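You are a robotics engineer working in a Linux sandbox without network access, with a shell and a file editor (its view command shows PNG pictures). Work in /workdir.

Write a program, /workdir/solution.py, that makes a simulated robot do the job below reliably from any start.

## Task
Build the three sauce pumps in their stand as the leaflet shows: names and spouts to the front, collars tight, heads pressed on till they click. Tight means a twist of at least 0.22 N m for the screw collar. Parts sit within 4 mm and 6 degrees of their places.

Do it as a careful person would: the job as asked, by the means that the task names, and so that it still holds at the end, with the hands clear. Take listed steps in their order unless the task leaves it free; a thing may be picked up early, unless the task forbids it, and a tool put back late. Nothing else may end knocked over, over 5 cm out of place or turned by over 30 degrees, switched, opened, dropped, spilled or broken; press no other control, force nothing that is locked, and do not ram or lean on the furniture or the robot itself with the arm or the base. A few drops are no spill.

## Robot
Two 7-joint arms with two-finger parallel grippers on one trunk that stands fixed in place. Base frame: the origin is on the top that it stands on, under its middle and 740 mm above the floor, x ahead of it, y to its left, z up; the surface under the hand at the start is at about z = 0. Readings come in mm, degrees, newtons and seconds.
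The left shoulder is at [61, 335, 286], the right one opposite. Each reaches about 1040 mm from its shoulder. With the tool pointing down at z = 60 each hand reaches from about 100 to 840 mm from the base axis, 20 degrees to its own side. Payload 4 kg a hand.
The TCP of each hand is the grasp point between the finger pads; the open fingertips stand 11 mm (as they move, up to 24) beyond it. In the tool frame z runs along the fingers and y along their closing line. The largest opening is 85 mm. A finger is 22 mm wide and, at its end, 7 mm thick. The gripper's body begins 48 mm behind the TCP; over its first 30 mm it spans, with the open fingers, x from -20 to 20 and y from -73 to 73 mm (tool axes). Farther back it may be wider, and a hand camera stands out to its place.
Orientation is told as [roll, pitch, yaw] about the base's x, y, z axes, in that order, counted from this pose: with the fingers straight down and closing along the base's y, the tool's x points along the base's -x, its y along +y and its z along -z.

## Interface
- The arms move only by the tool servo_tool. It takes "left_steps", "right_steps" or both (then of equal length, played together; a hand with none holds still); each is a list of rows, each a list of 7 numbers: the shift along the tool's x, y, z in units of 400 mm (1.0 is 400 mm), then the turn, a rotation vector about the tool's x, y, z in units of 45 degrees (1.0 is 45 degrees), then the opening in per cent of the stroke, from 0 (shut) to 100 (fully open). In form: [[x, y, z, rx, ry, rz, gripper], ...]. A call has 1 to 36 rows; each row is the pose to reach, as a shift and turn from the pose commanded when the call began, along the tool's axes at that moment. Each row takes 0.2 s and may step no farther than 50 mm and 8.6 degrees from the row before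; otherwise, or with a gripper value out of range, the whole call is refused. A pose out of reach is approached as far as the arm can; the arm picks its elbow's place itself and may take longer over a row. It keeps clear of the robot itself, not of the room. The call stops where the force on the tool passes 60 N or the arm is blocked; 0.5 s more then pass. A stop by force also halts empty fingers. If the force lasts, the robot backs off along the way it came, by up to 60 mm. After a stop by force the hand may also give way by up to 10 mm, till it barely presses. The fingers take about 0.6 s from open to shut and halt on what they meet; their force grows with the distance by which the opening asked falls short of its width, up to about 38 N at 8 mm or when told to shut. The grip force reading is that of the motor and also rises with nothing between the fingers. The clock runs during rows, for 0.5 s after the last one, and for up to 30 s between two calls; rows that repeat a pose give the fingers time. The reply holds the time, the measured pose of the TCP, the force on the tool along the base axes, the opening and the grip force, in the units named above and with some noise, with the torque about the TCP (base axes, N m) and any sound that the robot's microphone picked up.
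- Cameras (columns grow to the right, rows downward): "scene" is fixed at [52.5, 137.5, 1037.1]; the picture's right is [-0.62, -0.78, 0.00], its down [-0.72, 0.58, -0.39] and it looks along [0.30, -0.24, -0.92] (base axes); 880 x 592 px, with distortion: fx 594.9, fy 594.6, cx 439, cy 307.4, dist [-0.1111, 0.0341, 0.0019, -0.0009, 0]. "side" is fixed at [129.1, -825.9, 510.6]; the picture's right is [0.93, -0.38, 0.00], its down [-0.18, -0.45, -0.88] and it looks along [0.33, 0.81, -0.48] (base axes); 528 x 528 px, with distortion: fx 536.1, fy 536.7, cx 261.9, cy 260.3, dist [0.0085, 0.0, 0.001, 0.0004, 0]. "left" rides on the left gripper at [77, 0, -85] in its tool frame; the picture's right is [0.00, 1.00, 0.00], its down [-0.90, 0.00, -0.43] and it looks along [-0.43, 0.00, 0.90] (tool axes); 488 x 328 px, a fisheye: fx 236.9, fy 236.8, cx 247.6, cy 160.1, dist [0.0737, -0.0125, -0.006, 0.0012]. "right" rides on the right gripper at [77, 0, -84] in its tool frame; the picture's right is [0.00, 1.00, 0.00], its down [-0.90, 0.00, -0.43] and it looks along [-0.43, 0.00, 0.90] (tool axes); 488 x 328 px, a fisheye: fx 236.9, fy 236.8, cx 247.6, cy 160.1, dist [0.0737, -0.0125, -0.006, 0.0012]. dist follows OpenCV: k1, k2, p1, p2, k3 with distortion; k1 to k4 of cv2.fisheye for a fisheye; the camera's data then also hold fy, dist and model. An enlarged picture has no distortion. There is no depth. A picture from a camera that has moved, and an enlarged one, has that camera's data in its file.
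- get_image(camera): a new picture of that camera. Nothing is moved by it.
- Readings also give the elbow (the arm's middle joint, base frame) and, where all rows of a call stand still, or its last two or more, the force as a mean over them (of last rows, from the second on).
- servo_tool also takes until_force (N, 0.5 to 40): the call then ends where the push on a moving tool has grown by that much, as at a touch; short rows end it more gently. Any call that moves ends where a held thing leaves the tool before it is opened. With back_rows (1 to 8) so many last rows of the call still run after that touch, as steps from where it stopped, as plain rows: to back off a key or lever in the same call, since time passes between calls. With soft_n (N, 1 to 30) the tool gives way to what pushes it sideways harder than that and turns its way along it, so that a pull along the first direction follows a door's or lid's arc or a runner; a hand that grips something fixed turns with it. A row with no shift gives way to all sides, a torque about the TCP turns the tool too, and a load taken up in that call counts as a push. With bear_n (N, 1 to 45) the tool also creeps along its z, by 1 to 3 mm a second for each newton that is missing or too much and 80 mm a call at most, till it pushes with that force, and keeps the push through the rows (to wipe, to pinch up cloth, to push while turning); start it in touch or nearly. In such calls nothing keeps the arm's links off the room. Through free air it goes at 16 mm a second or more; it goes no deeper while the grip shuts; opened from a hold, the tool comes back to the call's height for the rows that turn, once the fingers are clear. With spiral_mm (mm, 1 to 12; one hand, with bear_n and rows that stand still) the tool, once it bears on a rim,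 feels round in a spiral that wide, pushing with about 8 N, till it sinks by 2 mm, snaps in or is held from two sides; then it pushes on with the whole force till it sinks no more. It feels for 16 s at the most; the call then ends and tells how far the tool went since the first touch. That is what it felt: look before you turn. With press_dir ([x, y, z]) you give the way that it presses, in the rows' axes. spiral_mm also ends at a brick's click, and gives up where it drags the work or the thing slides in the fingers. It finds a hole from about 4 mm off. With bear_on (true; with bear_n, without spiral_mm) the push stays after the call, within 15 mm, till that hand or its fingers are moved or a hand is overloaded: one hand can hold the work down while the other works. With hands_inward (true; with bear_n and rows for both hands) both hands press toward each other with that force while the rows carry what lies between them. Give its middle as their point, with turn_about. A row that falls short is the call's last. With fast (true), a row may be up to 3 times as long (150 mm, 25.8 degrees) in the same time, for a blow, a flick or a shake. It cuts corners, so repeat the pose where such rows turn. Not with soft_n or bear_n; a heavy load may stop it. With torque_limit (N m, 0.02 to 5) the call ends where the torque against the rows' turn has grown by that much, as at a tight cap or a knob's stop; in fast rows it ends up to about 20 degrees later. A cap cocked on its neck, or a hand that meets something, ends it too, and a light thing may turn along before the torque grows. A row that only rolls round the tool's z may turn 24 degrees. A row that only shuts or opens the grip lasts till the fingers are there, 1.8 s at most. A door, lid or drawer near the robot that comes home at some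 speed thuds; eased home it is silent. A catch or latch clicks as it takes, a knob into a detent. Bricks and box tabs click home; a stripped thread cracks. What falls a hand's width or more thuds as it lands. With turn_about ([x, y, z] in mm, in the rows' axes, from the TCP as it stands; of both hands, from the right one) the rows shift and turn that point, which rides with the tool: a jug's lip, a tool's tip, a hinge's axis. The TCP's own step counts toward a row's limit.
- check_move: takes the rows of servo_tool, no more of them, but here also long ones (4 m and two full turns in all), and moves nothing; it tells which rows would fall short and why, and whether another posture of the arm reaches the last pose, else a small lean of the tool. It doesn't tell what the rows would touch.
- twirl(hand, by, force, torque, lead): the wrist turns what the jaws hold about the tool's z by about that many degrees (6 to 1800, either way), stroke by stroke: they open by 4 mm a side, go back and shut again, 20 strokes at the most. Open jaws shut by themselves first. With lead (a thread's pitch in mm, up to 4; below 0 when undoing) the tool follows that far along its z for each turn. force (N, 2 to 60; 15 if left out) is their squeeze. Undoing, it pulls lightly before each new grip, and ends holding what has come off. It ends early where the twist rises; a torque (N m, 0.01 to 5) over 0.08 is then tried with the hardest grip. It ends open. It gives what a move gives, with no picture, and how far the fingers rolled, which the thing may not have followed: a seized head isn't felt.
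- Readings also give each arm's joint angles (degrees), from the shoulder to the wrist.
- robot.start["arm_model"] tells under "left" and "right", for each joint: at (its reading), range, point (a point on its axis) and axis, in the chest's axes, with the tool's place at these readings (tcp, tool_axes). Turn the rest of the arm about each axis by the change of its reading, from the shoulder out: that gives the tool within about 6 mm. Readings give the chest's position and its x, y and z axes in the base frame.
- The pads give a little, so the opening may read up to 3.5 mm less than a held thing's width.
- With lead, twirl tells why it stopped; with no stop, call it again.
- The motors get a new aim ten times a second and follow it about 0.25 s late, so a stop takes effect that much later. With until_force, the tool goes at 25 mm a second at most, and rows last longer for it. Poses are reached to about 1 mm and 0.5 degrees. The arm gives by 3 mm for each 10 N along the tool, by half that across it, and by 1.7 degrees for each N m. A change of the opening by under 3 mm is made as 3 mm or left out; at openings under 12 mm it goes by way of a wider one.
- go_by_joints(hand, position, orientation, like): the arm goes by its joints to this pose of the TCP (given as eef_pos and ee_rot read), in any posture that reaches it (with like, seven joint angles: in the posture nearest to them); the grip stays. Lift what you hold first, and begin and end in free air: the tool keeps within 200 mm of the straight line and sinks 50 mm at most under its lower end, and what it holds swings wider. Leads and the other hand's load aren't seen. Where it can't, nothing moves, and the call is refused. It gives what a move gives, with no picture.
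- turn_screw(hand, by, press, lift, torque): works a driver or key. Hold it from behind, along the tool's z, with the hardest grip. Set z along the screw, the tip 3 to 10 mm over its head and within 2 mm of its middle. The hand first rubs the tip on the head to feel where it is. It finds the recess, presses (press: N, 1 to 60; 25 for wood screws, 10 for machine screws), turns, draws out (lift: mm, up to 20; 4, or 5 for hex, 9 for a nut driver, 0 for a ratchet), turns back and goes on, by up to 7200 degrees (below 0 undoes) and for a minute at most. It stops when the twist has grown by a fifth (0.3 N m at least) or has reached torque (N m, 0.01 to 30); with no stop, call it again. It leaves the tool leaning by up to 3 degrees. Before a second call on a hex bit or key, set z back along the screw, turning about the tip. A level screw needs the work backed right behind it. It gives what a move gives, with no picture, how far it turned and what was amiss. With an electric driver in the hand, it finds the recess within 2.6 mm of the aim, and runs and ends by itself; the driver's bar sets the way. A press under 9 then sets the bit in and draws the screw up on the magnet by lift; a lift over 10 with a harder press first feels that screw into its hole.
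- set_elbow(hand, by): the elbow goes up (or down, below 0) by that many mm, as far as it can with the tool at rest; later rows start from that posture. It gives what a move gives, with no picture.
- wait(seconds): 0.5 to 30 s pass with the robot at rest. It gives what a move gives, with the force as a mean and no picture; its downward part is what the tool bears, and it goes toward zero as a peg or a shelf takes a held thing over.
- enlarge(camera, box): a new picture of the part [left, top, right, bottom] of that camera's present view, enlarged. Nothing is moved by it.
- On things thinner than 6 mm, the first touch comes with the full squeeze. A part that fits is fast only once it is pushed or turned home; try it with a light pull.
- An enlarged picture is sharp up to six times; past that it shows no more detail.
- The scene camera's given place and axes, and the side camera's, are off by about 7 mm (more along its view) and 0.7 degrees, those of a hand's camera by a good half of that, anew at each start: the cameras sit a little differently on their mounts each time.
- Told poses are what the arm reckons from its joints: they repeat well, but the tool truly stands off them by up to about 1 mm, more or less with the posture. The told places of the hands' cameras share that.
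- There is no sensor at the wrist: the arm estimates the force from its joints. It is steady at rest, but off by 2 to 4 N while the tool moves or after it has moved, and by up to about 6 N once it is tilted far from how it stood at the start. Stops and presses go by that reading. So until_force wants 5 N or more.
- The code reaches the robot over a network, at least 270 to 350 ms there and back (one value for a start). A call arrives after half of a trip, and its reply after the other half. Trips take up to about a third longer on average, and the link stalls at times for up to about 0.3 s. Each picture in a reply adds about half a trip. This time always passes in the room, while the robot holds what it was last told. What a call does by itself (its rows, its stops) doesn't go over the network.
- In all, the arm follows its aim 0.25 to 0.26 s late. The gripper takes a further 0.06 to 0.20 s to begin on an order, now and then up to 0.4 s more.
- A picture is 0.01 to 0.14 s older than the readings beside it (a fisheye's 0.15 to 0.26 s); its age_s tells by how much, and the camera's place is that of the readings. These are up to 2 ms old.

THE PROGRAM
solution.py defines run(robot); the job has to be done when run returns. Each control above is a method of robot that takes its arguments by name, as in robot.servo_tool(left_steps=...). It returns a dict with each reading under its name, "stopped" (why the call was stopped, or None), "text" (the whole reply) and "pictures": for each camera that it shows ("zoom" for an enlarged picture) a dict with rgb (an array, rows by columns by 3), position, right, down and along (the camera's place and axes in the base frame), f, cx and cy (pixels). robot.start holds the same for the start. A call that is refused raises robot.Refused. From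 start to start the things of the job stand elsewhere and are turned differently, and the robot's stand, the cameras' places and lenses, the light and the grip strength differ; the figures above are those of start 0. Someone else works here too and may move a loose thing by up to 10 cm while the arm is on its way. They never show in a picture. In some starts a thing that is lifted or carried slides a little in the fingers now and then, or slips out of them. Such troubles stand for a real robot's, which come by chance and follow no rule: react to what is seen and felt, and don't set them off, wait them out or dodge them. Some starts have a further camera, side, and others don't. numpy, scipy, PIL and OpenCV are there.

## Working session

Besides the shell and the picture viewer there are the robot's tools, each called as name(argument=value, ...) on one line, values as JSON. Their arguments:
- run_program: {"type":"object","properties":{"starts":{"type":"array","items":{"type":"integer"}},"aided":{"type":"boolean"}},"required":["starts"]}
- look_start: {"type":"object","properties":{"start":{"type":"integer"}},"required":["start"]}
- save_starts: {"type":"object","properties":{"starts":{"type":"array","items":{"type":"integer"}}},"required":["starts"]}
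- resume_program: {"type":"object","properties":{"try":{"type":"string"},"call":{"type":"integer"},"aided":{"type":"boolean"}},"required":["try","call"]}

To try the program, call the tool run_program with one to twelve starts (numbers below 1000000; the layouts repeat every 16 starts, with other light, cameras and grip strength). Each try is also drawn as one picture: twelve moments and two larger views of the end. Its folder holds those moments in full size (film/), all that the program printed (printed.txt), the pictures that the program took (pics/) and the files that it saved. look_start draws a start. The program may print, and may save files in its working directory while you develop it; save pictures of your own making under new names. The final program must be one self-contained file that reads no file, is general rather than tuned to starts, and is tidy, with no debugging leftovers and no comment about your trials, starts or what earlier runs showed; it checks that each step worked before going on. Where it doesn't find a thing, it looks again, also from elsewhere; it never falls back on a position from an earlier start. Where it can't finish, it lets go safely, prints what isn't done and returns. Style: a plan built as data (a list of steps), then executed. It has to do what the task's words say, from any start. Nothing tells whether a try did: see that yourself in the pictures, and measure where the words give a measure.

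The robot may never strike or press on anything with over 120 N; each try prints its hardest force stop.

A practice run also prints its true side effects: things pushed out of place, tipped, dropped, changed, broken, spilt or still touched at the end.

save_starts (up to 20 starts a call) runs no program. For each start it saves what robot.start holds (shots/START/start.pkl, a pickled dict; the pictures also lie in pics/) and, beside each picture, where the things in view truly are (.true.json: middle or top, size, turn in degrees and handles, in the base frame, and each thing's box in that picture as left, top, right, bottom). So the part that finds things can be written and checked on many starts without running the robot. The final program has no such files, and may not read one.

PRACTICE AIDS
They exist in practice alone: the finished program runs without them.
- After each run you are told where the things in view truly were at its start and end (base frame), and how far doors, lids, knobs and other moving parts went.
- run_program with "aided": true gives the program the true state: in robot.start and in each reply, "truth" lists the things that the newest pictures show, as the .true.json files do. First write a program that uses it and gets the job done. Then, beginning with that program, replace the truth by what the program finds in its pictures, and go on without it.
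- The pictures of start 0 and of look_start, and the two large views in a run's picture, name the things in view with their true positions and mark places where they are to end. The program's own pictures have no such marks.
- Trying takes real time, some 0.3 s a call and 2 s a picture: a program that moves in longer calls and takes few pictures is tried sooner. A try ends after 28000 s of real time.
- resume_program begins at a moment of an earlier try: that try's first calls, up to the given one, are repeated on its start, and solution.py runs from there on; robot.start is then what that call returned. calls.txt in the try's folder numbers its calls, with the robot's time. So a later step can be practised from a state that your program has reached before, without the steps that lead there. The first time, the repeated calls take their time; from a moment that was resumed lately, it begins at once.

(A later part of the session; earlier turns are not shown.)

```bash
cd /workdir; wc -l dev/src/*.py; cat dev/src/h_job.py
```

```text
   67 dev/src/a_geom.py
  193 dev/src/b_model.py
  179 dev/src/c_see.py
   80 dev/src/c_seek.py
  139 dev/src/c_sfind.py
   62 dev/src/d_kin.py
  109 dev/src/e_room.py
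  171 dev/src/f_arm.py
  123 dev/src/g_hold.py
  708 dev/src/h_job.py
 1831 total


# ------------------------------------------------------------------------------- the plan

@dataclass(frozen=True)
class Step:
    """One part of the leaflet: what it is, where it goes in the stand, and how it's made fast."""
    kind: str
    name: str
    pump: str
    place: tuple
    fastening: str = ""

    def __str__(self):
        return f"{self.pump} {self.kind}"


PUMPS = (("steak", -PITCH), ("chili", 0.0), ("mustard", PITCH))
LAYERS = (("crock", ""), ("barrel", ""), ("collar", "screw"), ("plunger", "push"), ("head", "push"))
PLAN = [*(Step(kind, sauce if kind == "crock" else kind, sauce, (POCKET_X, y, HOLDS[kind].seat), fastening)
          for kind, fastening in LAYERS for sauce, y in PUMPS),
        Step("pan", "pan", "drip", (RECESS_X, 0.0, RECESS_FLOOR))]

# How each kind of part can lie on the table, and how a head is let go so that it tips over toward its foot.
RESTS = {"crock": (frame(), frame(z=28, pitch=90)),
         "barrel": (frame(), frame(z=3.9, pitch=78.2)),
         "collar": (frame(), frame(z=17, pitch=180), frame(z=23.6, pitch=90)),
         "plunger": (frame(), frame(z=6, pitch=90)),
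         "head": (frame(), frame(z=13, roll=90) @ frame(yaw=-9), frame(z=13, roll=-90) @ frame(yaw=9),
                  frame(z=21, pitch=3.5, roll=180)),
         "pan": (frame(),)}
TIPPED = {"head": tuple(frame(z=19.5, roll=roll) @ frame(z=-13.8) for roll in (35, -35, 125, -125))}

# How a part can shift between the pads: degrees of freedom, slides, swings, and by how much its fit must be better.
SLIPS = (((1, 2, 5), (0,), (0,), 0),
         ((0, 1, 2, 5), (0, -4, 4, -8, 8), (0,), 0.12),
         ((0, 1, 2, 4), (0, -6, 6), (0, -13, 13), 0.2))

GUIDES = {"barrel": "crock", "collar": "barrel", "plunger": "barrel", "head": "plunger"}
TIGHT_TORQUE, THREAD_PITCH = 0.3, 3.0
ASIDE, HEIGHT, ANGLE = 3.8, 2.8, 5.0  # how far a part may be from its seat
ATTEMPTS, SEEN = 8, 0.4
PARKING = {"left": 42, "right": -45}
SURVEY = {"left": (-50, -20, 10), "right": (-75, -45, -15, 15, 45, 75)}
ORBIT = ((55, 150, 100), (100, 200, 130), (150, 150, -10), (-150, 220, 30), (-100, 150, 110), (-55, 220, 40))


# ------------------------------------------------------------------------------ the bench

class Bench:
    """The arms and what is known of the table: finding things and getting about."""

    def __init__(self, robot):
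        self.arms = [Arm(robot, side) for side in ("left", "right")]
        self.kit, self.worktop = [], np.empty((0, 3))

    @property
    def stand(self):
        return self.kit[0]

    def room(self, *without):
        away = [*without, *(arm.load for arm in self.arms)]
        return Room([part for part in self.kit if part not in away], self.worktop)

    def nearest_arm(self, spot):
        """The arm that has a spot most nearly in the middle of its reach, and the spot's bearing from it."""
        arm = min(self.arms, key=lambda arm: abs(norm(spot - SHOULDER[arm.side][:2]) - 420))
        return arm, polar(arm.side, frame(*spot) @ DOWN)[0]

    def park(self, arm):
        goal = around(arm.side, PARKING[arm.side], 420, 320)
        if norm((arm.pose - goal)[:3, 3]) > 20:
            arm.travel(goal, self.room())

    def go(self, arm, goal):
        for other in self.arms:
            if other is not arm:
                self.park(other)
        arm.travel(goal, self.room())

    def vantages(self, arm, poses):
        """Those of some tool poses that are clear and easy to take, with their costs; earlier ones cost less."""
        room, body = self.room(), arm.body
        costs = [strain(arm.side, pose, body, room) + 4 * rank if room.gap(moved(pose, body)) >= 8 else np.inf
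                 for rank, pose in enumerate(poses)]
        return [(cost, arm, pose) for cost, pose in zip(costs, poses) if cost < 65]

    def take(self, vantages):
        """Goes to the best of some vantages that can be reached; returns the arm that did, if any."""
        for _, arm, pose in sorted(vantages, key=lambda vantage: vantage[0])[:3]:
            with suppress(Blocked):
                self.go(arm, pose)
                return arm
        return None

    def peek(self, arm, tool, height):
        """Goes over a tool pose, set back so that the camera looks straight at what lies under it."""
        room = self.room()
        poses = [raised(tool, height) @ frame(height * max(-tool[2, 0], 0) - back) for back in (60, 45, 25, 0)]
        poses = [raised(pose, max(room.lift(moved(pose, arm.body)), 0)) for pose in poses]
        if not self.take(self.vantages(arm, poses)):
            self.go(arm, poses[-1])

    def confront(self, arm, pose):
        """Goes where the camera looks at a thing from its front; tells whether it got there."""
        poses = [pose @ frame(yaw=skew) @ frame(out, 0, height, 180) @ DOWN
                 for out, height in ((70, 110), (30, 120), (60, 180), (-5, 140)) for skew in (0, 30, -30)]
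        return self.take(self.vantages(arm, poses)) is not None

    def scan(self, radius=420):
        """Views of the whole table from high above."""
        views = []
        for arm in self.arms:
            for bearing in SURVEY[arm.side]:
                with suppress(Blocked):
                    self.go(arm, around(arm.side, bearing, radius, 320))
                    views += [arm.picture([30, 0, 260, 230]), arm.picture([228, 0, 458, 230])]
        return views

    def orbit(self, arm, centre):
        """Views of one spot from all round it."""
        bearing, views = polar(arm.side, frame(*centre) @ DOWN)[0], []
        for turn, height, back in ORBIT:
            poses = [frame(*centre, height + extra, bearing + turn) @ frame(-back) @ DOWN for extra in (0, 40, 80)]
            if self.take(self.vantages(arm, poses)):
                views += [arm.look(moved(frame(*centre), rod(radius, 0, 20).cloud(30))) for radius in (150, 55)]
        return views

    def survey(self):
        """Finds the kit, and on the way how each camera sits on its hand."""
        for arm in self.arms:
            arm.straighten()
        for radius in (420, 340, 500):
            scanned = self.scan(radius)
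            stand = find_stand(scanned)
            if stand.score > 0.22:
                break
        else:
            raise Setback("the stand is nowhere to be seen")
        self.kit, views = [stand, find_leaflet(stand, scanned)], []
        for arm in sorted(self.arms, key=lambda arm: norm(SHOULDER[arm.side] - stand.pose[:3, 3])):
            spoke = stand.pose[:2, 3] - [20, 0] - SHOULDER[arm.side][:2]
            centre = SHOULDER[arm.side][:2] + spoke * min(1, 540 / norm(spoke))
            close = self.orbit(arm, centre)
            marks = sorted((part for part in self.kit if part.kind not in ("leaflet", "plunger")),
                           key=lambda part: norm(part.pose[:2, 3] - centre))
            calibrate(arm.mount, marks[:3], close)
            views += close + [view for view in scanned if view.mount is arm.mount]
            self.kit = find_kit(stand, views)
            fit([part for part in self.kit if part.kind not in ("leaflet", "plunger")],
                [view for view in views if view.mount is arm.mount], self.kit[1:2], (2, 1.5, 1), mount=arm.mount)
            fit(self.kit[:1] + self.kit[2:], views, self.kit[1:2], (2, 1.5, 1))
        self.worktop = np.vstack([part.cloud(100) for part in self.kit])

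    def refit(self, part, views, spread=3.0, doubt=0.11):
        """Corrects a part's pose from close views; tells whether they show it. A tilt must fit better by doubt."""
        found = best_fit(part, views, self.kit, [start for pose in look_alikes(part) for start in near(pose, spread)])
        if part.kind in ROUND:
            found = best_fit(part, views, self.kit, [found.pose, *all_near(part.pose, 3.6)], reaches=(1.5, 1, 1))
        if len(views) > 1:
            tipped = [found.pose @ frame(z=40) @ twist([0, 0, 0, *turn[:2, 3], 0]) @ frame(z=-40)
                      for turn in near(frame(), 7)]
            higher = best_fit(part, views, self.kit, [raised(found.pose, z) for z in (0, 4, -4)], freedom=UPRIGHT)
            askew = best_fit(part, views, self.kit, tipped, freedom=FREE, reaches=(6, 4, 2.5, 1.5, 1, 1))
            found = max((found, 0), (higher, 0.05), (askew, doubt), key=lambda pair: pair[0].score - pair[1])[0]
        if found.score > SEEN:
            part.pose, part.score = found.pose, found.score
        return found.score > SEEN

    def lose(self, part, reason):
        part.score, part.misses = 0, (*part.misses, part.pose)
        raise Setback(reason)

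    def seek(self, part, *places):
        """Finds a lost part, which may also be at one of some places."""
        last, doubtful = part.pose, (*places, *part.misses)
        for finds in self.sightings(part, places):
            finds.sort(key=lambda found: 0.25 * sum(norm((found.pose - pose)[:3, 3]) < 8 for pose in doubtful)
                       - found.score)
            for found in finds[:4]:
                part.pose = found.pose
                if self.inspect(part):
                    return
            part.pose = last
        raise Setback("it is nowhere to be seen")

    def sightings(self, part, places):
        """What may be a lost part: first in views round its last place, then in views of the whole table."""
        known = [other for other in self.kit if other is not part]
        rests = RESTS[part.kind] + (frame(z=RACKED),) * (part.kind == "plunger")

        def lying(centre, half):
            sweep = Sweep(views, centre, half, STOCK[part.kind].cell)
            return [found for found in find(part.kind, sweep, known, rests) if found.name == part.name]

        views = self.overview(part.pose[:2, 3])
        yield [*find_at(part, views, known, [part.pose, *places]), *lying(part.pose[:2, 3], 170),
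               *find_fallen(part, views, known, self.room(part))]
        views += self.scan(460)
        yield lying(self.stand.pose[:2, 3], 540)

    def inspect(self, part):
        """Looks closely at a part from two sides and corrects its pose; tells whether it is there."""
        middle, views = part.cloud(100).mean(0), []
        arm, bearing = self.nearest_arm(middle[:2])
        for turns in ((50, 20, -60), (130, 160, 90)):
            poses = [frame(*middle, bearing + turn) @ frame(-45, 0, height) @ DOWN
                     for height in (100, 150, 220) for turn in turns]
            if self.take(self.vantages(arm, poses)):
                views.append(arm.look(part.cloud(100)))
        return bool(views) and self.refit(part, views, 5)

    def neighbours(self, part, reach):
        """The other parts that lie loose on the table within some reach of a part."""
        return [other for other in self.kit
                if other is not part and other.kind in HOLDS and other.cloud(8)[:, 2].min() < 3.5
                and norm(other.cloud(8)[:, None, :2] - part.cloud(8)[:, :2], axis=2).min() < reach]

    def take_stock(self, part):
        """Looks whether the parts round one still lie as they did; tells whether any was found elsewhere."""
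        strays = [other for other in self.neighbours(part, 130) if not self.inspect(other)]
        for other in strays:
            other.score = 0
            with suppress(Setback):
                self.seek(other)
        return any(other.score for other in strays)

    def seek_stand(self):
        """Finds the stand anew, and with it what has been built in it."""
        views = self.overview(self.stand.pose[:2, 3])
        built = [part for part in self.kit[1:] if part.kind in HOLDS and part.pose[2, 3] > 4
                 and norm((part.pose - self.stand.pose)[:2, 3]) < 110]
        starts = [self.stand.pose, find_stand(views, self.stand.pose[:2, 3], 280).pose]
        found = best_fit(self.stand, views, [], starts, reaches=(6, 4, 2, 1.5, 1))
        for part in [*built, self.stand]:
            part.pose = found.pose @ inv(self.stand.pose) @ part.pose
        self.stand.score = found.score

    def overview(self, spot):
        """Views of a spot and its surroundings from three sides."""
        arm, bearing = self.nearest_arm(spot)
        radius, arm.opening, views = norm(spot - SHOULDER[arm.side][:2]), STROKE, []
        for turn in (50, 130, -90):
            poses = [around(arm.side, bearing, reach, height, turn) for height in (230, 320)
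                     for reach in (np.clip(radius, 300, 620), np.clip(radius, 350, 500))]
            if self.take(self.vantages(arm, poses)):
                views += [arm.picture([40, 0, 280, 240]), arm.picture([208, 0, 448, 240])]
        return views

    def find_name(self, crock):
        """Looks at a crock's faces and turns its frame so that x points out of the one with the name."""
        arms = sorted(self.arms, key=lambda arm: abs(norm(crock.pose[:2, 3] - SHOULDER[arm.side][:2]) - 430))
        strokes = np.full(4, np.nan)
        for arm in arms:
            arm.opening = STROKE
            faces = {quarter: crock.pose @ frame(yaw=90 * quarter) for quarter in np.flatnonzero(np.isnan(strokes))}
            for quarter in sorted(faces, key=lambda q: polar(arm.side, faces[q] @ frame(70, 0, 100, 180) @ DOWN)[5]):
                if self.confront(arm, faces[quarter]):
                    view = arm.look(crock.cloud(100))
                    if not self.refit(crock, [view]):
                        self.lose(crock, "it is not where it was")
                    strokes[quarter] = lettering(crock.pose @ frame(yaw=90 * quarter), view, self.kit)
            seen = np.sort(strokes[~np.isnan(strokes)])
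            if len(seen) > 1 and seen[-1] > max(2 * seen[-2], 0.13):
                crock.pose = crock.pose @ frame(yaw=90 * np.nanargmax(strokes))
                return True
        return False


# -------------------------------------------------------------------------------- the job

@dataclass(frozen=True, eq=False)
class Way:
    """A way to carry a part: with which arm, gripped how, and to which pose."""
    cost: float
    arm: Arm
    width: float
    opening: float
    grasp: np.ndarray
    goal: np.ndarray


class Job(Bench):
    """Carries out the plan."""

    def __init__(self, robot):
        super().__init__(robot)
        self.parts, self.named, self.fast, self.tried = {}, set(), set(), []

    def persist(self, title, action, *arguments):
        """Does something, with fresh attempts after setbacks; tells whether it is done."""
        self.tried = []
        for _ in range(ATTEMPTS):
            try:
                action(*arguments)
                return True
            except Setback as setback:
                print(f"{title}: {setback}")
        return False

    def attempt(self, step):
        part = self.part_for(step)
< truncated lines 314-403 >
...n(0)
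                place = frame(*spot, yaw=yaw) @ frame(*-middle[:2]) @ rest
                if room.gap(replace(part, pose=place).cloud(8) * [1, 1, 0] + [0, 0, 2]) >= 8:
                    places.append(place)
        return places

    def carry(self, part, way):
        self.pick(part, way)
        self.put_down(way.arm, way.goal)

    def make_room(self):
        """Moves the heads that the growing pumps would hem in to open table, while that is easy."""
        poses, later = {part: part.pose for part in self.kit}, {}
        for step in PLAN:
            part = self.part_for(step)
            if step.kind == "head" and part.score:
                later[part] = self.outlook(part, part.pose, lambda part: alike("head", self.seat(step)))
            part.pose = self.seat(step)
        for part in self.kit:
            part.pose = poses.get(part, self.stand.pose)
        for part in later:
            if later[part] > 15 + self.outlook(part, part.pose, self.upright_places):
                self.persist("moving a head aside", self.move_aside, part)

    def upright_places(self, part):
        return self.free_places(part, [frame()])

    def move_aside(self, part):
        self.let_go()
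        if part.score == 0:
            self.seek(part)
        self.carry(part, self.handy_way(part, self.upright_places))

    def stand_up(self, part):
        """Sets a part that has fallen over on its foot again."""
        if lean_of(part.pose) > 8:
            self.carry(part, self.handy_way(part, self.upright_places))

    def handy_way(self, part, goals_of):
        """The best way to one of a part's goals; if there is none, it is freed or laid down anew till there is."""
        for _ in range(6):
            way = self.passable(part, self.ways(part, goals_of(part)))
            if way:
                return way
            places = self.free_places(part, RESTS[part.kind] + TIPPED.get(part.kind, ()))
            ways = self.ways(part, places, *(hold for kind, hold in MAKESHIFTS
                                             if kind == part.kind and lean_of(part.pose) > 8))
            distinct = {id(way.goal): way for way in reversed(ways)}.values()
            ways = sorted(distinct, key=lambda way: way.cost + self.outlook(part, way.goal, goals_of))
            way = self.passable(part, ways)
            if way:
                self.carry(part, way)
            elif not (self.take_stock(part) or self.clear_round(part)):
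                self.nudge(part)
            if part.score == 0:
                self.seek(part)
        raise Setback("it does not come to lie handily")

    def clear_round(self, part):
        """Carries off a part that crowds this one; tells whether there was one."""
        for other in self.neighbours(part, 25):
            way = self.passable(other, self.ways(other, self.free_places(other, RESTS[other.kind])))
            if way:
                self.carry(other, way)
                return True
        return False

    def nudge(self, part):
        """Slides a part that no hand can grip toward open table, with the shut fingertips."""
        before, after, part.score = self.room(), self.room(part), 0
        options = [(cost, arm, start, end) for arm in self.arms
                   for cost, start, end in pushes(arm.side, part, before, after) if cost < np.inf]
        if not options:
            raise Setback("no hand can take it as it lies")
        _, arm, start, end = min(options, key=lambda option: option[0])
        arm.open(0)
        self.go(arm, raised(start, 45))
        arm.align(start, 20)
        if arm.lower(start) < 2.5:
            arm.line(end, 5, until_force=10)
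            part.pose = frame(*(arm.pose - start)[:2, 3]) @ part.pose
        arm.shift([0, 0, 50])
        arm.opening = STROKE

    def outlook(self, part, pose, goals_of):
        """The cost of carrying a part to one of its goals from another pose."""
        here, part.pose = part.pose, pose
        ways = self.ways(part, goals_of(part))
        part.pose = here
        return ways[0].cost if ways else 1000 + 5 * lean_of(pose)

    def pick(self, part, way):
        arm, grasp, before = way.arm, way.grasp, part.pose
        self.tried.append((arm, part.pose @ grasp))
        arm.opening = way.opening
        self.peek(arm, part.pose @ grasp, 60)
        views = [arm.look(part.cloud(100))]
        seen = self.refit(part, views, 5)
        if seen:
            arm.travel(raised(part.pose @ grasp, 45), self.room(part))
            views.append(arm.look(part.cloud(100)))
        if not (seen and self.refit(part, views)):
            self.tried.pop()
            self.lose(part, "it is not where it was")
        if norm(motion_of(inv(before) @ part.pose)) > 9:
            self.tried.pop()
            raise Setback("it lies otherwise than it seemed")
        tool, part.tone = part.pose @ grasp, tint(part, views, self.kit)
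        arm.align(tool, 16)
        if arm.lower(tool) < 2.5:
            arm.open(0)
            if max(way.width - 3.5, 1) < arm.width < way.width + 3.5:
                error = (inv(tool) @ arm.pose)[:3, 3]
                arm.load, arm.grasp = part, grasp @ frame(error[0], 0, error[2])
                part.pose = arm.pose @ inv(arm.grasp)
                return self.draw_out(arm)
            arm.open(way.opening)
        arm.shift([0, 0, 50])
        self.take_stock(part)
        raise Setback("the fingers did not close on it")

    # Setting down

    def set_in(self, step, arm, turn):
        hold, guide = HOLDS[step.kind], self.guide(step)
        tool = lambda back=0.0: self.seat(step) @ frame(back) @ turn @ arm.grasp
        left = lambda: (arm.pose - tool())[2, 3]
        for trial in range(3):
            self.peek(arm, tool(hold.run_up), hold.entry + 20)
            view = arm.look(guide.cloud(100))
            if not self.refit(guide, [view], 2) and view.shows(guide.cloud(6), [arm.load]).mean() > 0.2:
                self.stand.score = 0
                raise Setback(f"the {guide.kind} is not where it was")
            arm.travel(raised(tool(hold.run_up), hold.entry + 24), self.room())
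            self.mend_grasp(arm, 0.4 if trial else 1)
            arm.align(tool(), hold.entry + 2)
            arm.lower(tool(), 3)
            if step.fastening == "push" and left() < hold.entry + 3:
                self.start_push(step, arm, tool())
            elif left() > hold.snag and not self.mend_grasp(arm):
                arm.feel_round()
            if left() < hold.loose:
                return self.release(arm, raised(self.seat(step) @ turn, max(left(), 0)))
            print(f"{step}: it stops {left():.0f} mm over its seat")
            arm.shift([0, 0, hold.entry + 20 - left()])
            self.draw_out(arm)
        raise Setback("it does not go in")

    def draw_out(self, arm):
        """Takes a held pan that lies under the spouts out to the front, where it can be lifted."""
        hold, points = HOLDS[arm.load.kind], moved(inv(self.stand.pose @ frame(RECESS_X)), arm.load.cloud(100))
        if hold.run_up and (np.abs(points.mean(0)[:2]) < (45, 230)).all():
            arm.shift([0, 0, max(hold.seat + hold.entry + 16 - points[:, 2].min(), 0)])
            arm.shift(self.stand.pose[:3, 0] * max(hold.run_up - 18 - points[:, 0].min(), 0))

    def start_push(self, step, arm, tool):
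        """Presses a held part in. If it gives no way to a light push, it may stand on the rim."""
        left, clicked = arm.press(tool, 24)
        if not clicked and left > HOLDS[step.kind].perch:
            arm.feel_round()
        if not clicked and left > 1.5:
            clicked = arm.press(tool, 45)[1]
        if clicked:
            self.fast.add(step)

    def mend_grasp(self, arm, caution=1.0):
        """Looks whether the load has sunk, slid or swung between the pads, and allows for that."""
        part, closing = arm.load, arm.pose[:3, 1]
        pads = frame(*moved(arm.pose, np.array([0, 0, fingertip(arm.width) - 8])),
                     yaw=np.degrees(np.arctan2(-closing[0], closing[1])))
        corners = part.cloud(100)
        view = arm.look(np.vstack([corners, corners - [0, 0, SLIDE]]))
        best, deepest = replace(part, score=-1), int(corners[:, 2].max() - pads[2, 3]) + 10
        for freedom, slides, swings, doubt in SLIPS:
            starts = [pads @ frame(slide, 0, -sink, pitch=swing) @ inv(pads) @ part.pose
                      for sink, slide, swing in itertools.product(range(0, deepest, 3), slides, swings)]
            found = best_fit(part, [view], [], starts, freedom=freedom, axes=pads, reaches=(3, 2, 1.5, 1, 1),
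                             allowed=lambda copy: (copy.cloud(100) - corners).mean(0)[2] < 6)
            best = max(best, replace(found, score=found.score - doubt), key=lambda copy: copy.score)
        slid = norm(best.cloud(100) - corners, axis=1).max() > caution * HOLDS[part.kind].blur
        if slid:
            part.pose, arm.grasp = best.pose, inv(best.pose) @ arm.pose
        return slid

    def put_down(self, arm, goal):
        self.go(arm, raised(goal @ arm.grasp, SLIDE + 14))
        self.mend_grasp(arm)
        arm.align(goal @ arm.grasp, 6)
        arm.lower(goal @ arm.grasp, 2)
        part = arm.load
        self.release(arm, goal)
        if abs(arm.pose[2, 1]) > 0.5:
            arm.line(arm.pose @ frame(z=-25))
            part.score = 0
        arm.shift([0, 0, 45])

    def release(self, arm, resting):
        arm.load.pose, arm.load = resting, None
        arm.open(arm.width + 9)

    def let_go(self):
        """Sets what a hand still holds down on the table."""
        for arm in (arm for arm in self.arms if arm.load is not None):
            room, hand = self.room(), cloud_of(gripper(round(arm.width + 8)), 10)
            places = sorted(self.free_places(arm.load, RESTS[arm.load.kind]), key=lambda goal: (
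                strain(arm.side, goal @ arm.grasp, hand, room) + lean_of(goal)
                + arm.distance(goal @ arm.grasp) / 20))
            for goal in places[:12:3]:
                with suppress(Blocked):
                    self.put_down(arm, goal)
                    break
            else:
                raise Setback("there is no way to put it down")

    # Making fast

    def upright_tool(self, step, height, opening, turns=ALL_ROUND):
        """An arm and its tool pose straight over a step's seat, as near as may be to how it stands."""
        room, hand, ways = self.room(self.parts[step]), cloud_of(gripper(round(opening)), 10), []
        for arm, turn in itertools.product(self.arms, turns):
            tool = self.seat(step) @ frame(z=height, yaw=turn) @ DOWN
            change = motion_of(inv(arm.pose) @ tool)
            ways.append((strain(arm.side, tool, hand, room, 30) + norm(change[:3]) / 20 + norm(change[3:]) / 10,
                         arm, tool))
        cost, arm, tool = min(ways, key=lambda way: way[0])
        if cost == np.inf:
            raise Setback("no hand can get at it")
        return arm, tool

    def screw(self, step):
        hold, collar = HOLDS["collar"], self.parts[step]
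        arm, tool = self.upright_tool(step, hold.lowest + fingertip(hold.width), hold.width + 12)
        tool = raised(tool, np.clip(self.misfit(step)[1], 0, hold.perch))
        arm.opening = hold.width + 12
        if arm.distance(tool) > 12:
            self.go(arm, raised(tool, 40))
        arm.line(tool, 5, until_force=8)
        arm.line(tool)
        for _ in range(3):
            stopped = arm.call("twirl", hand=arm.side, by=900, force=20, torque=TIGHT_TORQUE, lead=THREAD_PITCH)
            arm.opening = arm.width
            if stopped:
                break
        collar.pose = self.seat(step)
        if "torque" not in (stopped or ""):
            raise Setback(f"it does not come tight: {stopped}")

    def push(self, step):
        """Presses a part home with the shut fingertips."""
        hold = HOLDS[step.kind]
        arm, tool = self.upright_tool(step, hold.height + fingertip(0), 0)
        self.go(arm, raised(tool, hold.perch + 18))
        arm.open(0)
        arm.align(tool, hold.perch + 4)
        arm.lower(tool, 3)
        left = arm.press(tool, 50)[0]
        arm.shift([0, 0, 25])
        arm.opening = STROKE / 2
        self.parts[step].pose[2, 3] = step.place[2] + max(left, 0)
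        if left > 2:
            raise Setback(f"it stays {left:.0f} mm from home")

    def true_up(self, step):
        """Grips a head as it sits on its pump, and turns it till it is upright with its spout to the front."""
        hold, head, seat = HOLDS["head"], self.parts[step], self.seat(step)
        height, opening, askew = hold.lowest + fingertip(hold.width), hold.width + 12, yaw_of(inv(seat) @ head.pose)
        arm, tool = self.upright_tool(step, height, opening, (askew, askew + 180))
        grasp, arm.opening = inv(seat @ frame(yaw=askew)) @ tool, opening
        self.go(arm, raised(head.pose @ grasp, 30))
        arm.align(head.pose @ grasp, 4)
        arm.lower(head.pose @ grasp)
        arm.open(0)
        head.pose = frame(*head.pose[:3, 3], yaw_of(seat))
        arm.line(head.pose @ grasp)
        arm.open(opening)

    # Checking

    def measure(self, step):
        """Looks at a part from two places; returns its misfit. The pan's height shows only from the front."""
        part = self.parts[step]
        arm, tool = self.upright_tool(step, max(HOLDS[step.kind].height, 150 * (step.kind == "pan")) + 40, 60)
        if step.kind != "pan" or not self.confront(arm, self.seat(step)):
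            self.go(arm, tool)
        views = [arm.look(part.cloud(100))]
        self.peek(arm, tool, 20)
        views.append(arm.look(part.cloud(100)))
        seen = self.refit(part, views, doubt=0) if step.kind == "head" else self.refit(part, views)
        if not seen or (step.kind == "pan" and tint(part, views)[0] > STOCK["pan"].light[1]):
            self.lose(part, "it is not seen in its place")
        return self.misfit(step)

    def check(self, step):
        aside, height, angle = self.measure(step)
        for _ in range(2):
            if step.kind == "head" and self.is_in(step) and height < HEIGHT and angle > 3:
                self.true_up(step)
                aside, height, angle = self.measure(step)
        if height > HEIGHT:
            self.fast.discard(step)
        if aside > ASIDE or abs(height) > HEIGHT or angle > ANGLE:
            raise Setback(f"it sits {aside:.0f} mm aside, {height:.0f} mm high and {angle:.0f} degrees off")

    def withdraw(self):
        self.let_go()
        for arm in self.arms:
            self.park(arm)


def run(robot):
    job, todo = Job(robot), list(PLAN)
    if job.persist("finding the kit", job.survey):
        job.make_room()
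        while todo and job.persist(todo[0], job.attempt, todo[0]):
            todo.pop(0)
    job.persist("clearing the hands", job.withdraw)
    print("Not done: " + ", ".join(map(str, todo)) if todo else "All three pumps are built.")
```

```bash
cd /workdir; sed -n 305,410p dev/src/h_job.py; tail -90 runs/031_start127/calls.txt | cut -c1-200
```

```text
            self.seek_stand()
        if part.score == 0:
            self.seek(part, raised(self.seat(step), HOLDS[part.kind].perch))
            self.named.discard(part)
            self.fast.discard(step)
        if part.kind == "crock" and part not in self.named:
            self.stand_up(part)
            if not self.find_name(part):
                self.move_aside(part)
                raise Setback("its name can't be made out where it stood")
            self.named.add(part)
        if step not in self.fast and not self.is_in(step):
            way = self.handy_way(part, lambda part: alike(part.kind, self.seat(step)))
            self.pick(part, way)
            self.set_in(step, way.arm, inv(self.seat(step)) @ way.goal)
        if step.fastening and step not in self.fast:
            getattr(self, step.fastening)(step)
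            self.fast.add(step)
        self.check(step)

    def part_for(self, step):
        if step not in self.parts:
            spare = [part for part in self.kit if part.name == step.name and part not in self.parts.values()]
            if not spare:
                spare = [Part(step.kind, self.stand.pose.copy(), name=step.name)]
                self.kit += spare
            self.parts[step] = min(spare, key=lambda part: norm((part.pose - self.stand.pose)[:2, 3]))
        return self.parts[step]

    def guide(self, step):
        """The part that takes this step's part."""
        return next((part for other, part in self.parts.items()
                     if (other.pump, other.kind) == (step.pump, GUIDES.get(step.kind))), self.stand)

    def seat(self, step):
        """Where a step's part belongs: in the stand, on the axis of the part that takes it."""
        pose, guide = self.stand.pose @ frame(*step.place), self.guide(step)
        if guide is not self.stand:
            pose[:2, 3] = moved(guide.pose, np.array([0, 0, max(solid.z1 for solid in guide.solids)]))[:2]
        return pose

    def misfit(self, step):
        """How far a step's part is from its seat: sideways, in height, and by angle."""
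        seats = alike(step.kind, self.seat(step)) + alike(step.kind, self.stand.pose @ frame(*step.place))
        error = min((motion_of(inv(seat) @ self.parts[step].pose) for seat in seats), key=norm)
        return norm(error[:2]), error[2], norm(error[3:6 if SYMMETRY[step.kind] else 5])

    def is_in(self, step):
        aside, height, angle = self.misfit(step)
        straight = lean_of(self.parts[step].pose) < 10 if step.kind == "head" else angle < ANGLE
        return aside < ASIDE and height < HOLDS[step.kind].perch + HEIGHT and straight

    # Picking up

    def ways(self, part, goals, *makeshifts):
        """The ways to carry a part to one of some goals, the best first."""
        room, ways = self.room(part), []
        for arm, hold in itertools.product(self.arms, (HOLDS[part.kind], *makeshifts)):
            idle = norm((arm.pose - self.stand.pose)[:2, 3]) / 100
            for cost, opening, grasp, goal in transfers(arm.side, part, hold, goals, room):
                again = sum(other is arm and np.trace((part.pose @ grasp)[:3, :3].T @ tool[:3, :3]) > 2.6
                            for other, tool in self.tried)
                ways.append(Way(cost + idle + 25 * again, arm, hold.width, opening, grasp, goal))
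        return sorted(ways, key=lambda way: way.cost)

    def passable(self, part, ways):
        """The first of some ways on which the arm has room to carry the part, if there is one."""
        room = self.room(part)
        for way in ways[:30]:
            body = np.vstack([cloud_of(gripper(round(way.width)), 12),
                              moved(inv(way.grasp), cloud_of(part.solids, 12))])
            goal = raised(way.goal @ way.grasp, HOLDS[part.kind].entry + 24)
            if route(way.arm.side, part.pose @ way.grasp, goal, room, body, SLIDE, 0, CARRYING_STEP):
                return way
        return None

    def free_places(self, part, rests):
        """Poses for a part on open table, within easy reach of an arm."""
        room, places = self.room(part), []
        spots = np.array(list(itertools.product(range(180, 520, 20), range(-760, 400, 20))), float)
        reach = np.array([np.abs(norm(spots - SHOULDER[arm.side][:2], axis=1) - 420) for arm in self.arms])
        merit = (np.minimum(room.space(spots), 130) - 0.25 * reach.min(0)
                 - 0.05 * norm(spots - part.pose[:2, 3], axis=1))
        for _ in range(3):
            spot = spots[np.argmax(merit)]
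            merit[norm(spots - spot, axis=1) < 80] = -np.inf
            for rest, yaw in itertools.product(rests, range(0, 360, 30)):
                middle = replace(part, pose=rest).cloud(100).mean(0)
                place = frame(*spot, yaw=yaw) @ frame(*-middle[:2]) @ rest
                if room.gap(replace(part, pose=place).cloud(8) * [1, 1, 0] + [0, 0, 2]) >= 8:
                    places.append(place)
        return places

    def carry(self, part, way):
        self.pick(part, way)
        self.put_down(way.arm, way.goal)

    def make_room(self):
        """Moves the heads that the growing pumps would hem in to open table, while that is easy."""
        poses, later = {part: part.pose for part in self.kit}, {}
        for step in PLAN:
            part = self.part_for(step)
            if step.kind == "head" and part.score:
                later[part] = self.outlook(part, part.pose, lambda part: alike("head", self.seat(step)))
            part.pose = self.seat(step)
        for part in self.kit:
763 1958.4 s enlarge
764 1963.1 s servo_tool
765 1963.3 s enlarge
766 1963.8 s enlarge
767 1966.1 s servo_tool
768 1966.4 s enlarge
769 1966.8 s enlarge
770 1969.3 s servo_tool
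771 1969.6 s enlarge
772 1970.0 s enlarge
773 1972.9 s servo_tool
774 1975.4 s servo_tool
775 1977.1 s set_elbow
776 1977.3 s enlarge
777 1977.8 s enlarge
778 1980.8 s servo_tool
779 1981.1 s enlarge
780 1981.5 s enlarge
781 1984.2 s servo_tool
782 1984.5 s enlarge
783 1984.9 s enlarge
784 1987.5 s servo_tool
785 1987.8 s enlarge
786 1988.3 s enlarge
787 1990.6 s servo_tool
788 1990.8 s enlarge
789 1991.3 s enlarge
790 1993.8 s servo_tool
791 1995.2 s set_elbow
792 1995.5 s enlarge
793 1995.9 s enlarge
794 2032.2 s servo_tool
795 2033.9 s servo_tool
796 2040.1 s servo_tool
797 2040.4 s enlarge
798 2043.7 s servo_tool
799 2044.0 s enlarge
800 2049.7 s servo_tool
801 2050.0 s enlarge
802 2050.5 s enlarge
803 2053.8 s servo_tool
804 2054.1 s enlarge
805 2054.6 s enlarge
806 2059.5 s servo_tool
807 2059.8 s enlarge
808 2060.2 s enlarge
809 2095.7 s servo_tool
810 2098.1 s servo_tool
811 2100.2 s set_elbow
812 2100.5 s enlarge
813 2104.2 s servo_tool
814 2104.5 s enlarge
815 2109.2 s servo_tool
816 2109.5 s enlarge
817 2109.9 s enlarge
818 2112.4 s servo_tool
819 2112.7 s enlarge
820 2113.2 s enlarge
821 2115.5 s servo_tool
822 2115.7 s enlarge
823 2116.2 s enlarge
824 2118.7 s servo_tool
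825 2119.8 s set_elbow
826 2122.7 s servo_tool
827 2122.9 s enlarge
828 2123.4 s enlarge
829 2126.4 s servo_tool
830 2126.7 s enlarge
831 2127.2 s enlarge
832 2129.6 s servo_tool
833 2129.9 s enlarge
834 2130.3 s enlarge
835 2132.6 s servo_tool
836 2132.9 s enlarge
837 2133.3 s enlarge
838 2136.5 s servo_tool
839 2136.8 s enlarge
840 2137.2 s enlarge
841 2139.7 s servo_tool
842 2140.0 s enlarge
843 2140.4 s enlarge
844 2176.0 s servo_tool
845 2182.2 s servo_tool
846 2183.3 s servo_tool
847 2183.6 s enlarge
848 2187.0 s servo_tool
849 2187.3 s enlarge
850 2194.1 s servo_tool
851 2195.9 s servo_tool
852 2197.6 s set_elbow
```

View /workdir/runs/031_start127/film.png

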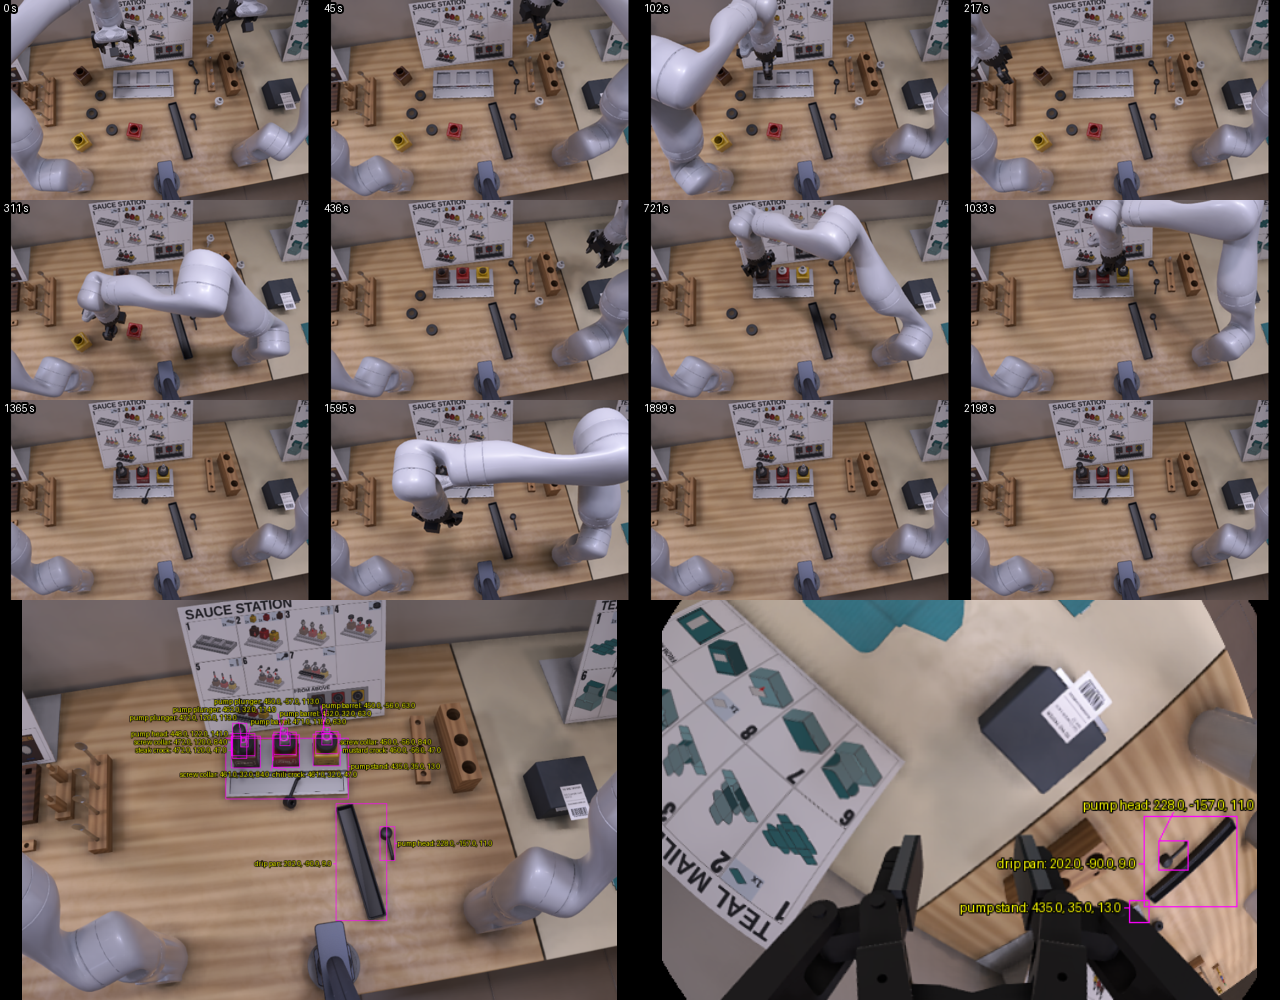

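```bash
cd /workdir; cat dev/t59.py; cat dev/src/c_seek.py; ls runs/031_start127/pics | grep png | tail -150 | tr '\n' ' '; grep -n "" runs/031_start127/calls.txt | sed -n 470,560p | cut -c1-100 | tr '\n' ';'
```

```text
from off import *
import json
CAM=np.eye(4); CAM[:3]=np.array([[0,1,0],[-0.9035,0,-0.4286],[-0.4286,0,0.9035],[77,0,-84.5]]).T
mount=np.eye(4)
def V(n,width):
    p=json.load(open(f'../runs/029_start117/pics/{n}_zoom.json')); p['rgb']=cv2.imread(f'../runs/029_start117/pics/{n}_zoom.png')[:,:,::-1].copy()
    T=np.eye(4); T[:3]=np.array([p[k] for k in ("right","down","along","position")]).T
    v=View(p,mount,T@inv(CAM),width); v.rgb=p['rgb']; return v
S=frame(448,25,0,-177); stand=Part('stand',S); kit=[stand]
for y in (-88,0,88):
    for k in ('crock','collar','head'): kit.append(Part(k,S@frame(POCKET_X,y,HOLDS[k].seat)))
pan=Part('pan',frame(411,22,6,-177))
vs=[V(627,12),V(629,12),V(634,21),V(636,21),V(649,21),V(651,21),V(653,21),V(655,21),V(665,21),V(667,21)]
fit(kit,vs,[pan],(8,6,4,3,2,1.5,1,1),mount=mount); print('mount',motion_of(mount),[round(p.score,2) for p in kit]); print(pp(stand))
kit.append(pan)
for name,views in (('check',vs[:2]),('pick1',vs[2:4]),('all4',vs[:4])):
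    print(name,[(z,round(float(best_fit(pan,views,kit,near(frame(z=z)@pan.pose,2)).score),2)) for z in (-4,-2,0,2,4,6,8)])
    for z in (0,4,-4): print('   upright from',z,pp(best_fit(pan,views,kit,[raised(pan.pose,z)],freedom=UPRIGHT)))
    b=Bench.__new__(Bench); b.kit=kit; T=pan.pose; pan.pose=S@frame(RECESS_X,0,6); b.refit(pan,views); print('   refit',pp(pan)); pan.pose=T
mont([draw(v,[pan],kit,1) for v in vs[:2]],'o.png',2,640)


class Sweep:
    """Edge directions in level planes over a square of the table, merged from several views."""

    def __init__(self, views, centre, half, cell):
        self.views, self.cell, self.planes = views, cell, {}
        self.corner, self.size = np.asarray(centre[:2]) - half, cv2.getOptimalDFTSize(int(2 * half / cell))

    def plane(self, z):
        """The spectrum of the edge directions at one height, as complex numbers of double angle."""
        if z not in self.planes:
            total, weights = np.zeros((self.size,) * 2, np.complex64), np.zeros((self.size,) * 2, np.float32)
            grid = np.array([[self.cell, 0, self.corner[0]], [0, self.cell, self.corner[1]], [0, 0, z], [0, 0, 1]])
            for view in self.views:
                warp = np.c_[np.diag([view.f, view.f, 0])[:, :2], [*view.centre, 1]] @ inv(view.pose)[:3] @ grid
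                level = lambda image, size: cv2.warpPerspective(
                    image, warp, size, flags=cv2.INTER_LINEAR | cv2.WARP_INVERSE_MAP)
                depth = np.float32(warp[2, 2] + warp[2, 0] * np.arange(self.size)
                                   + warp[2, 1] * np.arange(self.size)[:, None])
                valid = cv2.erode(level(view.clear(), depth.shape), None, iterations=2) * (depth > 40) * (depth < 900)
                x, y, width, height = cv2.boundingRect(valid)
                if min(width, height) < 5:
                    continue
                cut = np.s_[y:y + height, x:x + width]
                pixels = view.f * self.cell / np.maximum(depth[cut], 40)
                blur = float(np.median(pixels)) / 2
                tones = cv2.GaussianBlur(view.packed, (0, 0), blur) if blur > 0.8 else view.packed
                tones = level(tones, (x + width, y + height))[cut] / View.STEPS
                slope = cv2.Sobel(tones, -1, 1, 0, scale=1 / 8) + 1j * cv2.Sobel(tones, -1, 0, 1, scale=1 / 8)
                energy = (np.abs(slope) ** 2).sum(2)
                weight = valid[cut] * np.minimum(pixels, 1.5) ** 2
                total[cut] += weight * (slope ** 2).sum(2) / (
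                    (energy + cv2.dilate(energy, None)) / 2 + 9 * view.noise ** 2 * np.minimum(pixels, 2) ** 2)
                weights[cut] += weight
            self.planes[z] = fft.fft2(total / (weights + 0.1))
        return self.planes[z]

    def search(self, kind, rest, count):
        """The likeliest poses of a part that lies as `rest` does, anywhere and at any yaw."""
        eye, model = moved(inv(rest), np.array([1, 2, 3000.0])), Part(kind, rest)
        found = [solid.edges(eye, self.cell) for solid in model.solids if solid.drawn]
        points, tangents = (np.vstack(column) for column in zip(*found))
        seen = ~np.any([solid.hides(points, eye) for solid in model.solids if not solid.hollow], axis=0)
        points, tangents = moved(rest, points[seen]), tangents[seen] @ rest[:3, :3].T
        spots, lines = points @ [1, 1j, 0] / self.cell, -(tangents @ [1, 1j, 0]) ** 2
        levels = np.rint(points[:, 2] / 3).astype(int) * 3
        period = SYMMETRY[kind] if abs(rest[2, 2]) > 0.99 else 360
        yaws = np.linspace(0, period, int(np.radians(period) * np.abs(spots).max() / 2.5) + 1, endpoint=False)
        best, best_yaw = np.full((self.size,) * 2, -1.0), np.zeros((self.size,) * 2)
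        for yaw in yaws:
            turn, spectrum = np.exp(1j * np.radians(yaw)), 0
            for z in np.unique(levels):
                stencil, at = np.zeros((self.size,) * 2, np.complex64), spots[levels == z] * turn
                cells = tuple(np.rint([at.imag, at.real]).astype(int) % self.size)
                np.add.at(stencil, cells, lines[levels == z] * turn ** 2)
                spectrum = spectrum + self.plane(z) * fft.fft2(stencil).conj()
            score = fft.ifft2(spectrum).real / len(points)
            best_yaw[score > best], best = yaw, np.maximum(best, score)
        rows, columns = np.nonzero(best == cv2.dilate(best, None, iterations=int(10 / self.cell)))
        order = np.argsort(-best[rows, columns])[:count]
        return [Part(kind, frame(*(self.corner + self.cell * np.array([column, row])), yaw=best_yaw[row, column])
                     @ rest, best[row, column]) for row, column in zip(rows[order], columns[order])]


def tint(part, views, parts=()):
    """A part's median brightness, redness and blueness, less those of the table round it."""
    surface = part.cloud(3 * step_for(part))
    middle = surface.mean(0) * [1, 1, 0]
    spokes = surface * [1, 1, 0] - middle
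    ground = middle + spokes + 25 * unit(spokes)
    tints, weights = [], []
    for view in views:
        own, around_it = (points[view.shows(points, {part, *parts})] for points in (surface, ground))
        if min(len(own), len(around_it)) > 5:
            tones = [np.median(view.tones(view.project(points))[:, 0], axis=0)
                     for points in (own, around_it)]
            tints.append(tones[0] - tones[1])
            weights.append(len(own) * view.f / norm(view.pose[:3, 3] - middle))
    return np.average(tints, axis=0, weights=weights) if tints else np.zeros(3)
637_zoom.png 638_zoom.png 641_zoom.png 642_zoom.png 645_zoom.png 646_zoom.png 648_zoom.png 649_zoom.png 652_zoom.png 653_zoom.png 655_zoom.png 656_zoom.png 658_zoom.png 659_zoom.png 661_zoom.png 662_zoom.png 665_zoom.png 666_zoom.png 668_zoom.png 669_zoom.png 672_zoom.png 673_zoom.png 677_zoom.png 679_zoom.png 681_zoom.png 682_zoom.png 684_zoom.png 685_zoom.png 687_zoom.png 688_zoom.png 692_zoom.png 693_zoom.png 695_zoom.png 696_zoom.png 698_zoom.png 699_zoom.png 701_zoom.png 702_zoom.png 704_zoom.png 705_zoom.png 708_zoom.png 709_zoom.png 713_zoom.png 714_zoom.png 716_zoom.png 717_zoom.png 719_zoom.png 720_zoom.png 725_zoom.png 727_zoom.png 729_zoom.png 730_zoom.png 732_zoom.png 733_zoom.png 735_zoom.png 736_zoom.png 739_zoom.png 740_zoom.png 742_zoom.png 743_zoom.png 745_zoom.png 746_zoom.png 748_zoom.png 749_zoom.png 751_zoom.png 752_zoom.png 754_zoom.png 755_zoom.png 759_zoom.png 760_zoom.png 763_zoom.png 764_zoom.png 766_zoom.png 767_zoom.png 771_zoom.png 773_zoom.png 775_zoom.png 776_zoom.png 778_zoom.png 779_zoom.png 781_zoom.png 782_zoom.png 785_zoom.png 786_zoom.png 788_zoom.png 789_zoom.png 791_zoom.png 792_zoom.png 794_zoom.png 795_zoom.png 797_zoom.png 798_zoom.png 800_zoom.png 801_zoom.png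 805_zoom.png 806_zoom.png 808_zoom.png 809_zoom.png 811_zoom.png 812_zoom.png 816_zoom.png 818_zoom.png 820_zoom.png 821_zoom.png 823_zoom.png 824_zoom.png 826_zoom.png 827_zoom.png 831_zoom.png 832_zoom.png 834_zoom.png 835_zoom.png 837_zoom.png 838_zoom.png 840_zoom.png 841_zoom.png 843_zoom.png 844_zoom.png 847_zoom.png 848_zoom.png 853_zoom.png 855_zoom.png 857_zoom.png 858_zoom.png 860_zoom.png 861_zoom.png 863_zoom.png 864_zoom.png 868_zoom.png 870_zoom.png 872_zoom.png 873_zoom.png 875_zoom.png 876_zoom.png 878_zoom.png 879_zoom.png 883_zoom.png 884_zoom.png 886_zoom.png 887_zoom.png 889_zoom.png 890_zoom.png 892_zoom.png 893_zoom.png 895_zoom.png 896_zoom.png 899_zoom.png 900_zoom.png 904_zoom.png 906_zoom.png 470:470 1133.7 s servo_tool;471:471 1134.7 s servo_tool;472:472 1135.7 s servo_tool;473:473 1136.7 s servo_tool;474:474 1137.6 s servo_tool;475:475 1138.6 s servo_tool;476:476 1139.8 s servo_tool;477:477 1140.1 s enlarge;478:478 1141.9 s servo_tool;479:479 1142.2 s enlarge;480:480 1151.4 s servo_tool;481:481 1153.2 s servo_tool;482:482 1161.0 s servo_tool;483:483 1161.3 s enlarge;484:484 1163.9 s servo_tool;485:485 1164.2 s enlarge;486:486 1167.3 s servo_tool;487:487 1168.3 s servo_tool;488:488 1169.3 s servo_tool;489:489 1171.5 s servo_tool;490:490 1173.2 s servo_tool;491:491 1180.6 s servo_tool;492:492 1180.8 s enlarge;493:493 1183.9 s servo_tool;494:494 1184.2 s enlarge;495:495 1186.9 s servo_tool;496:496 1187.9 s servo_tool;497:497 1189.9 s servo_tool;498:498 1190.9 s servo_tool;499:499 1191.8 s servo_tool;500:500 1192.8 s servo_tool;501:501 1193.8 s servo_tool;502:502 1194.8 s servo_tool;503:503 1195.8 s servo_tool;504:504 1196.8 s servo_tool;505:505 1197.8 s servo_tool;506:506 1198.7 s servo_tool;507:507 1200.1 s servo_tool;508:508 1201.3 s servo_tool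;509:509 1202.8 s servo_tool;510:510 1203.1 s enlarge;511:511 1205.0 s servo_tool;512:512 1205.3 s enlarge;513:513 1211.1 s servo_tool;514:514 1211.4 s enlarge;515:515 1213.3 s servo_tool;516:516 1213.6 s enlarge;517:517 1216.5 s servo_tool;518:518 1217.5 s servo_tool;519:519 1219.9 s servo_tool;520:520 1221.1 s servo_tool;521:521 1226.3 s servo_tool;522:522 1231.8 s servo_tool;523:523 1233.8 s set_elbow;524:524 1234.1 s enlarge;525:525 1234.5 s enlarge;526:526 1237.7 s servo_tool;527:527 1238.0 s enlarge;528:528 1238.4 s enlarge;529:529 1243.3 s servo_tool;530:530 1243.5 s enlarge;531:531 1244.0 s enlarge;532:532 1279.5 s servo_tool;533:533 1281.9 s servo_tool;534:534 1284.4 s set_elbow;535:535 1284.7 s enlarge;536:536 1288.5 s servo_tool;537:537 1288.7 s enlarge;538:538 1293.4 s servo_tool;539:539 1293.6 s enlarge;540:540 1294.1 s enlarge;541:541 1297.3 s servo_tool;542:542 1297.6 s enlarge;543:543 1298.0 s enlarge;544:544 1300.5 s servo_tool;545:545 1300.8 s enlarge;546:546 1301.2 s enlarge;547:547 1304.7 s servo_tool;548:548 1305.8 s set_elbow;549:549 1308.9 s servo_tool;550:550 1310.3 s set_elbow;551:551 1310.6 s enlarge;552:552 1311.0 s enlarge;553:553 1314.1 s servo_tool;554:554 1314.4 s enlarge;555:555 1314.8 s enlarge;556:556 1317.3 s servo_tool;557:557 1317.6 s enlarge;558:558 1318.0 s enlarge;559:559 1320.5 s servo_tool;560:560 1320.8 s enlarge;
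```

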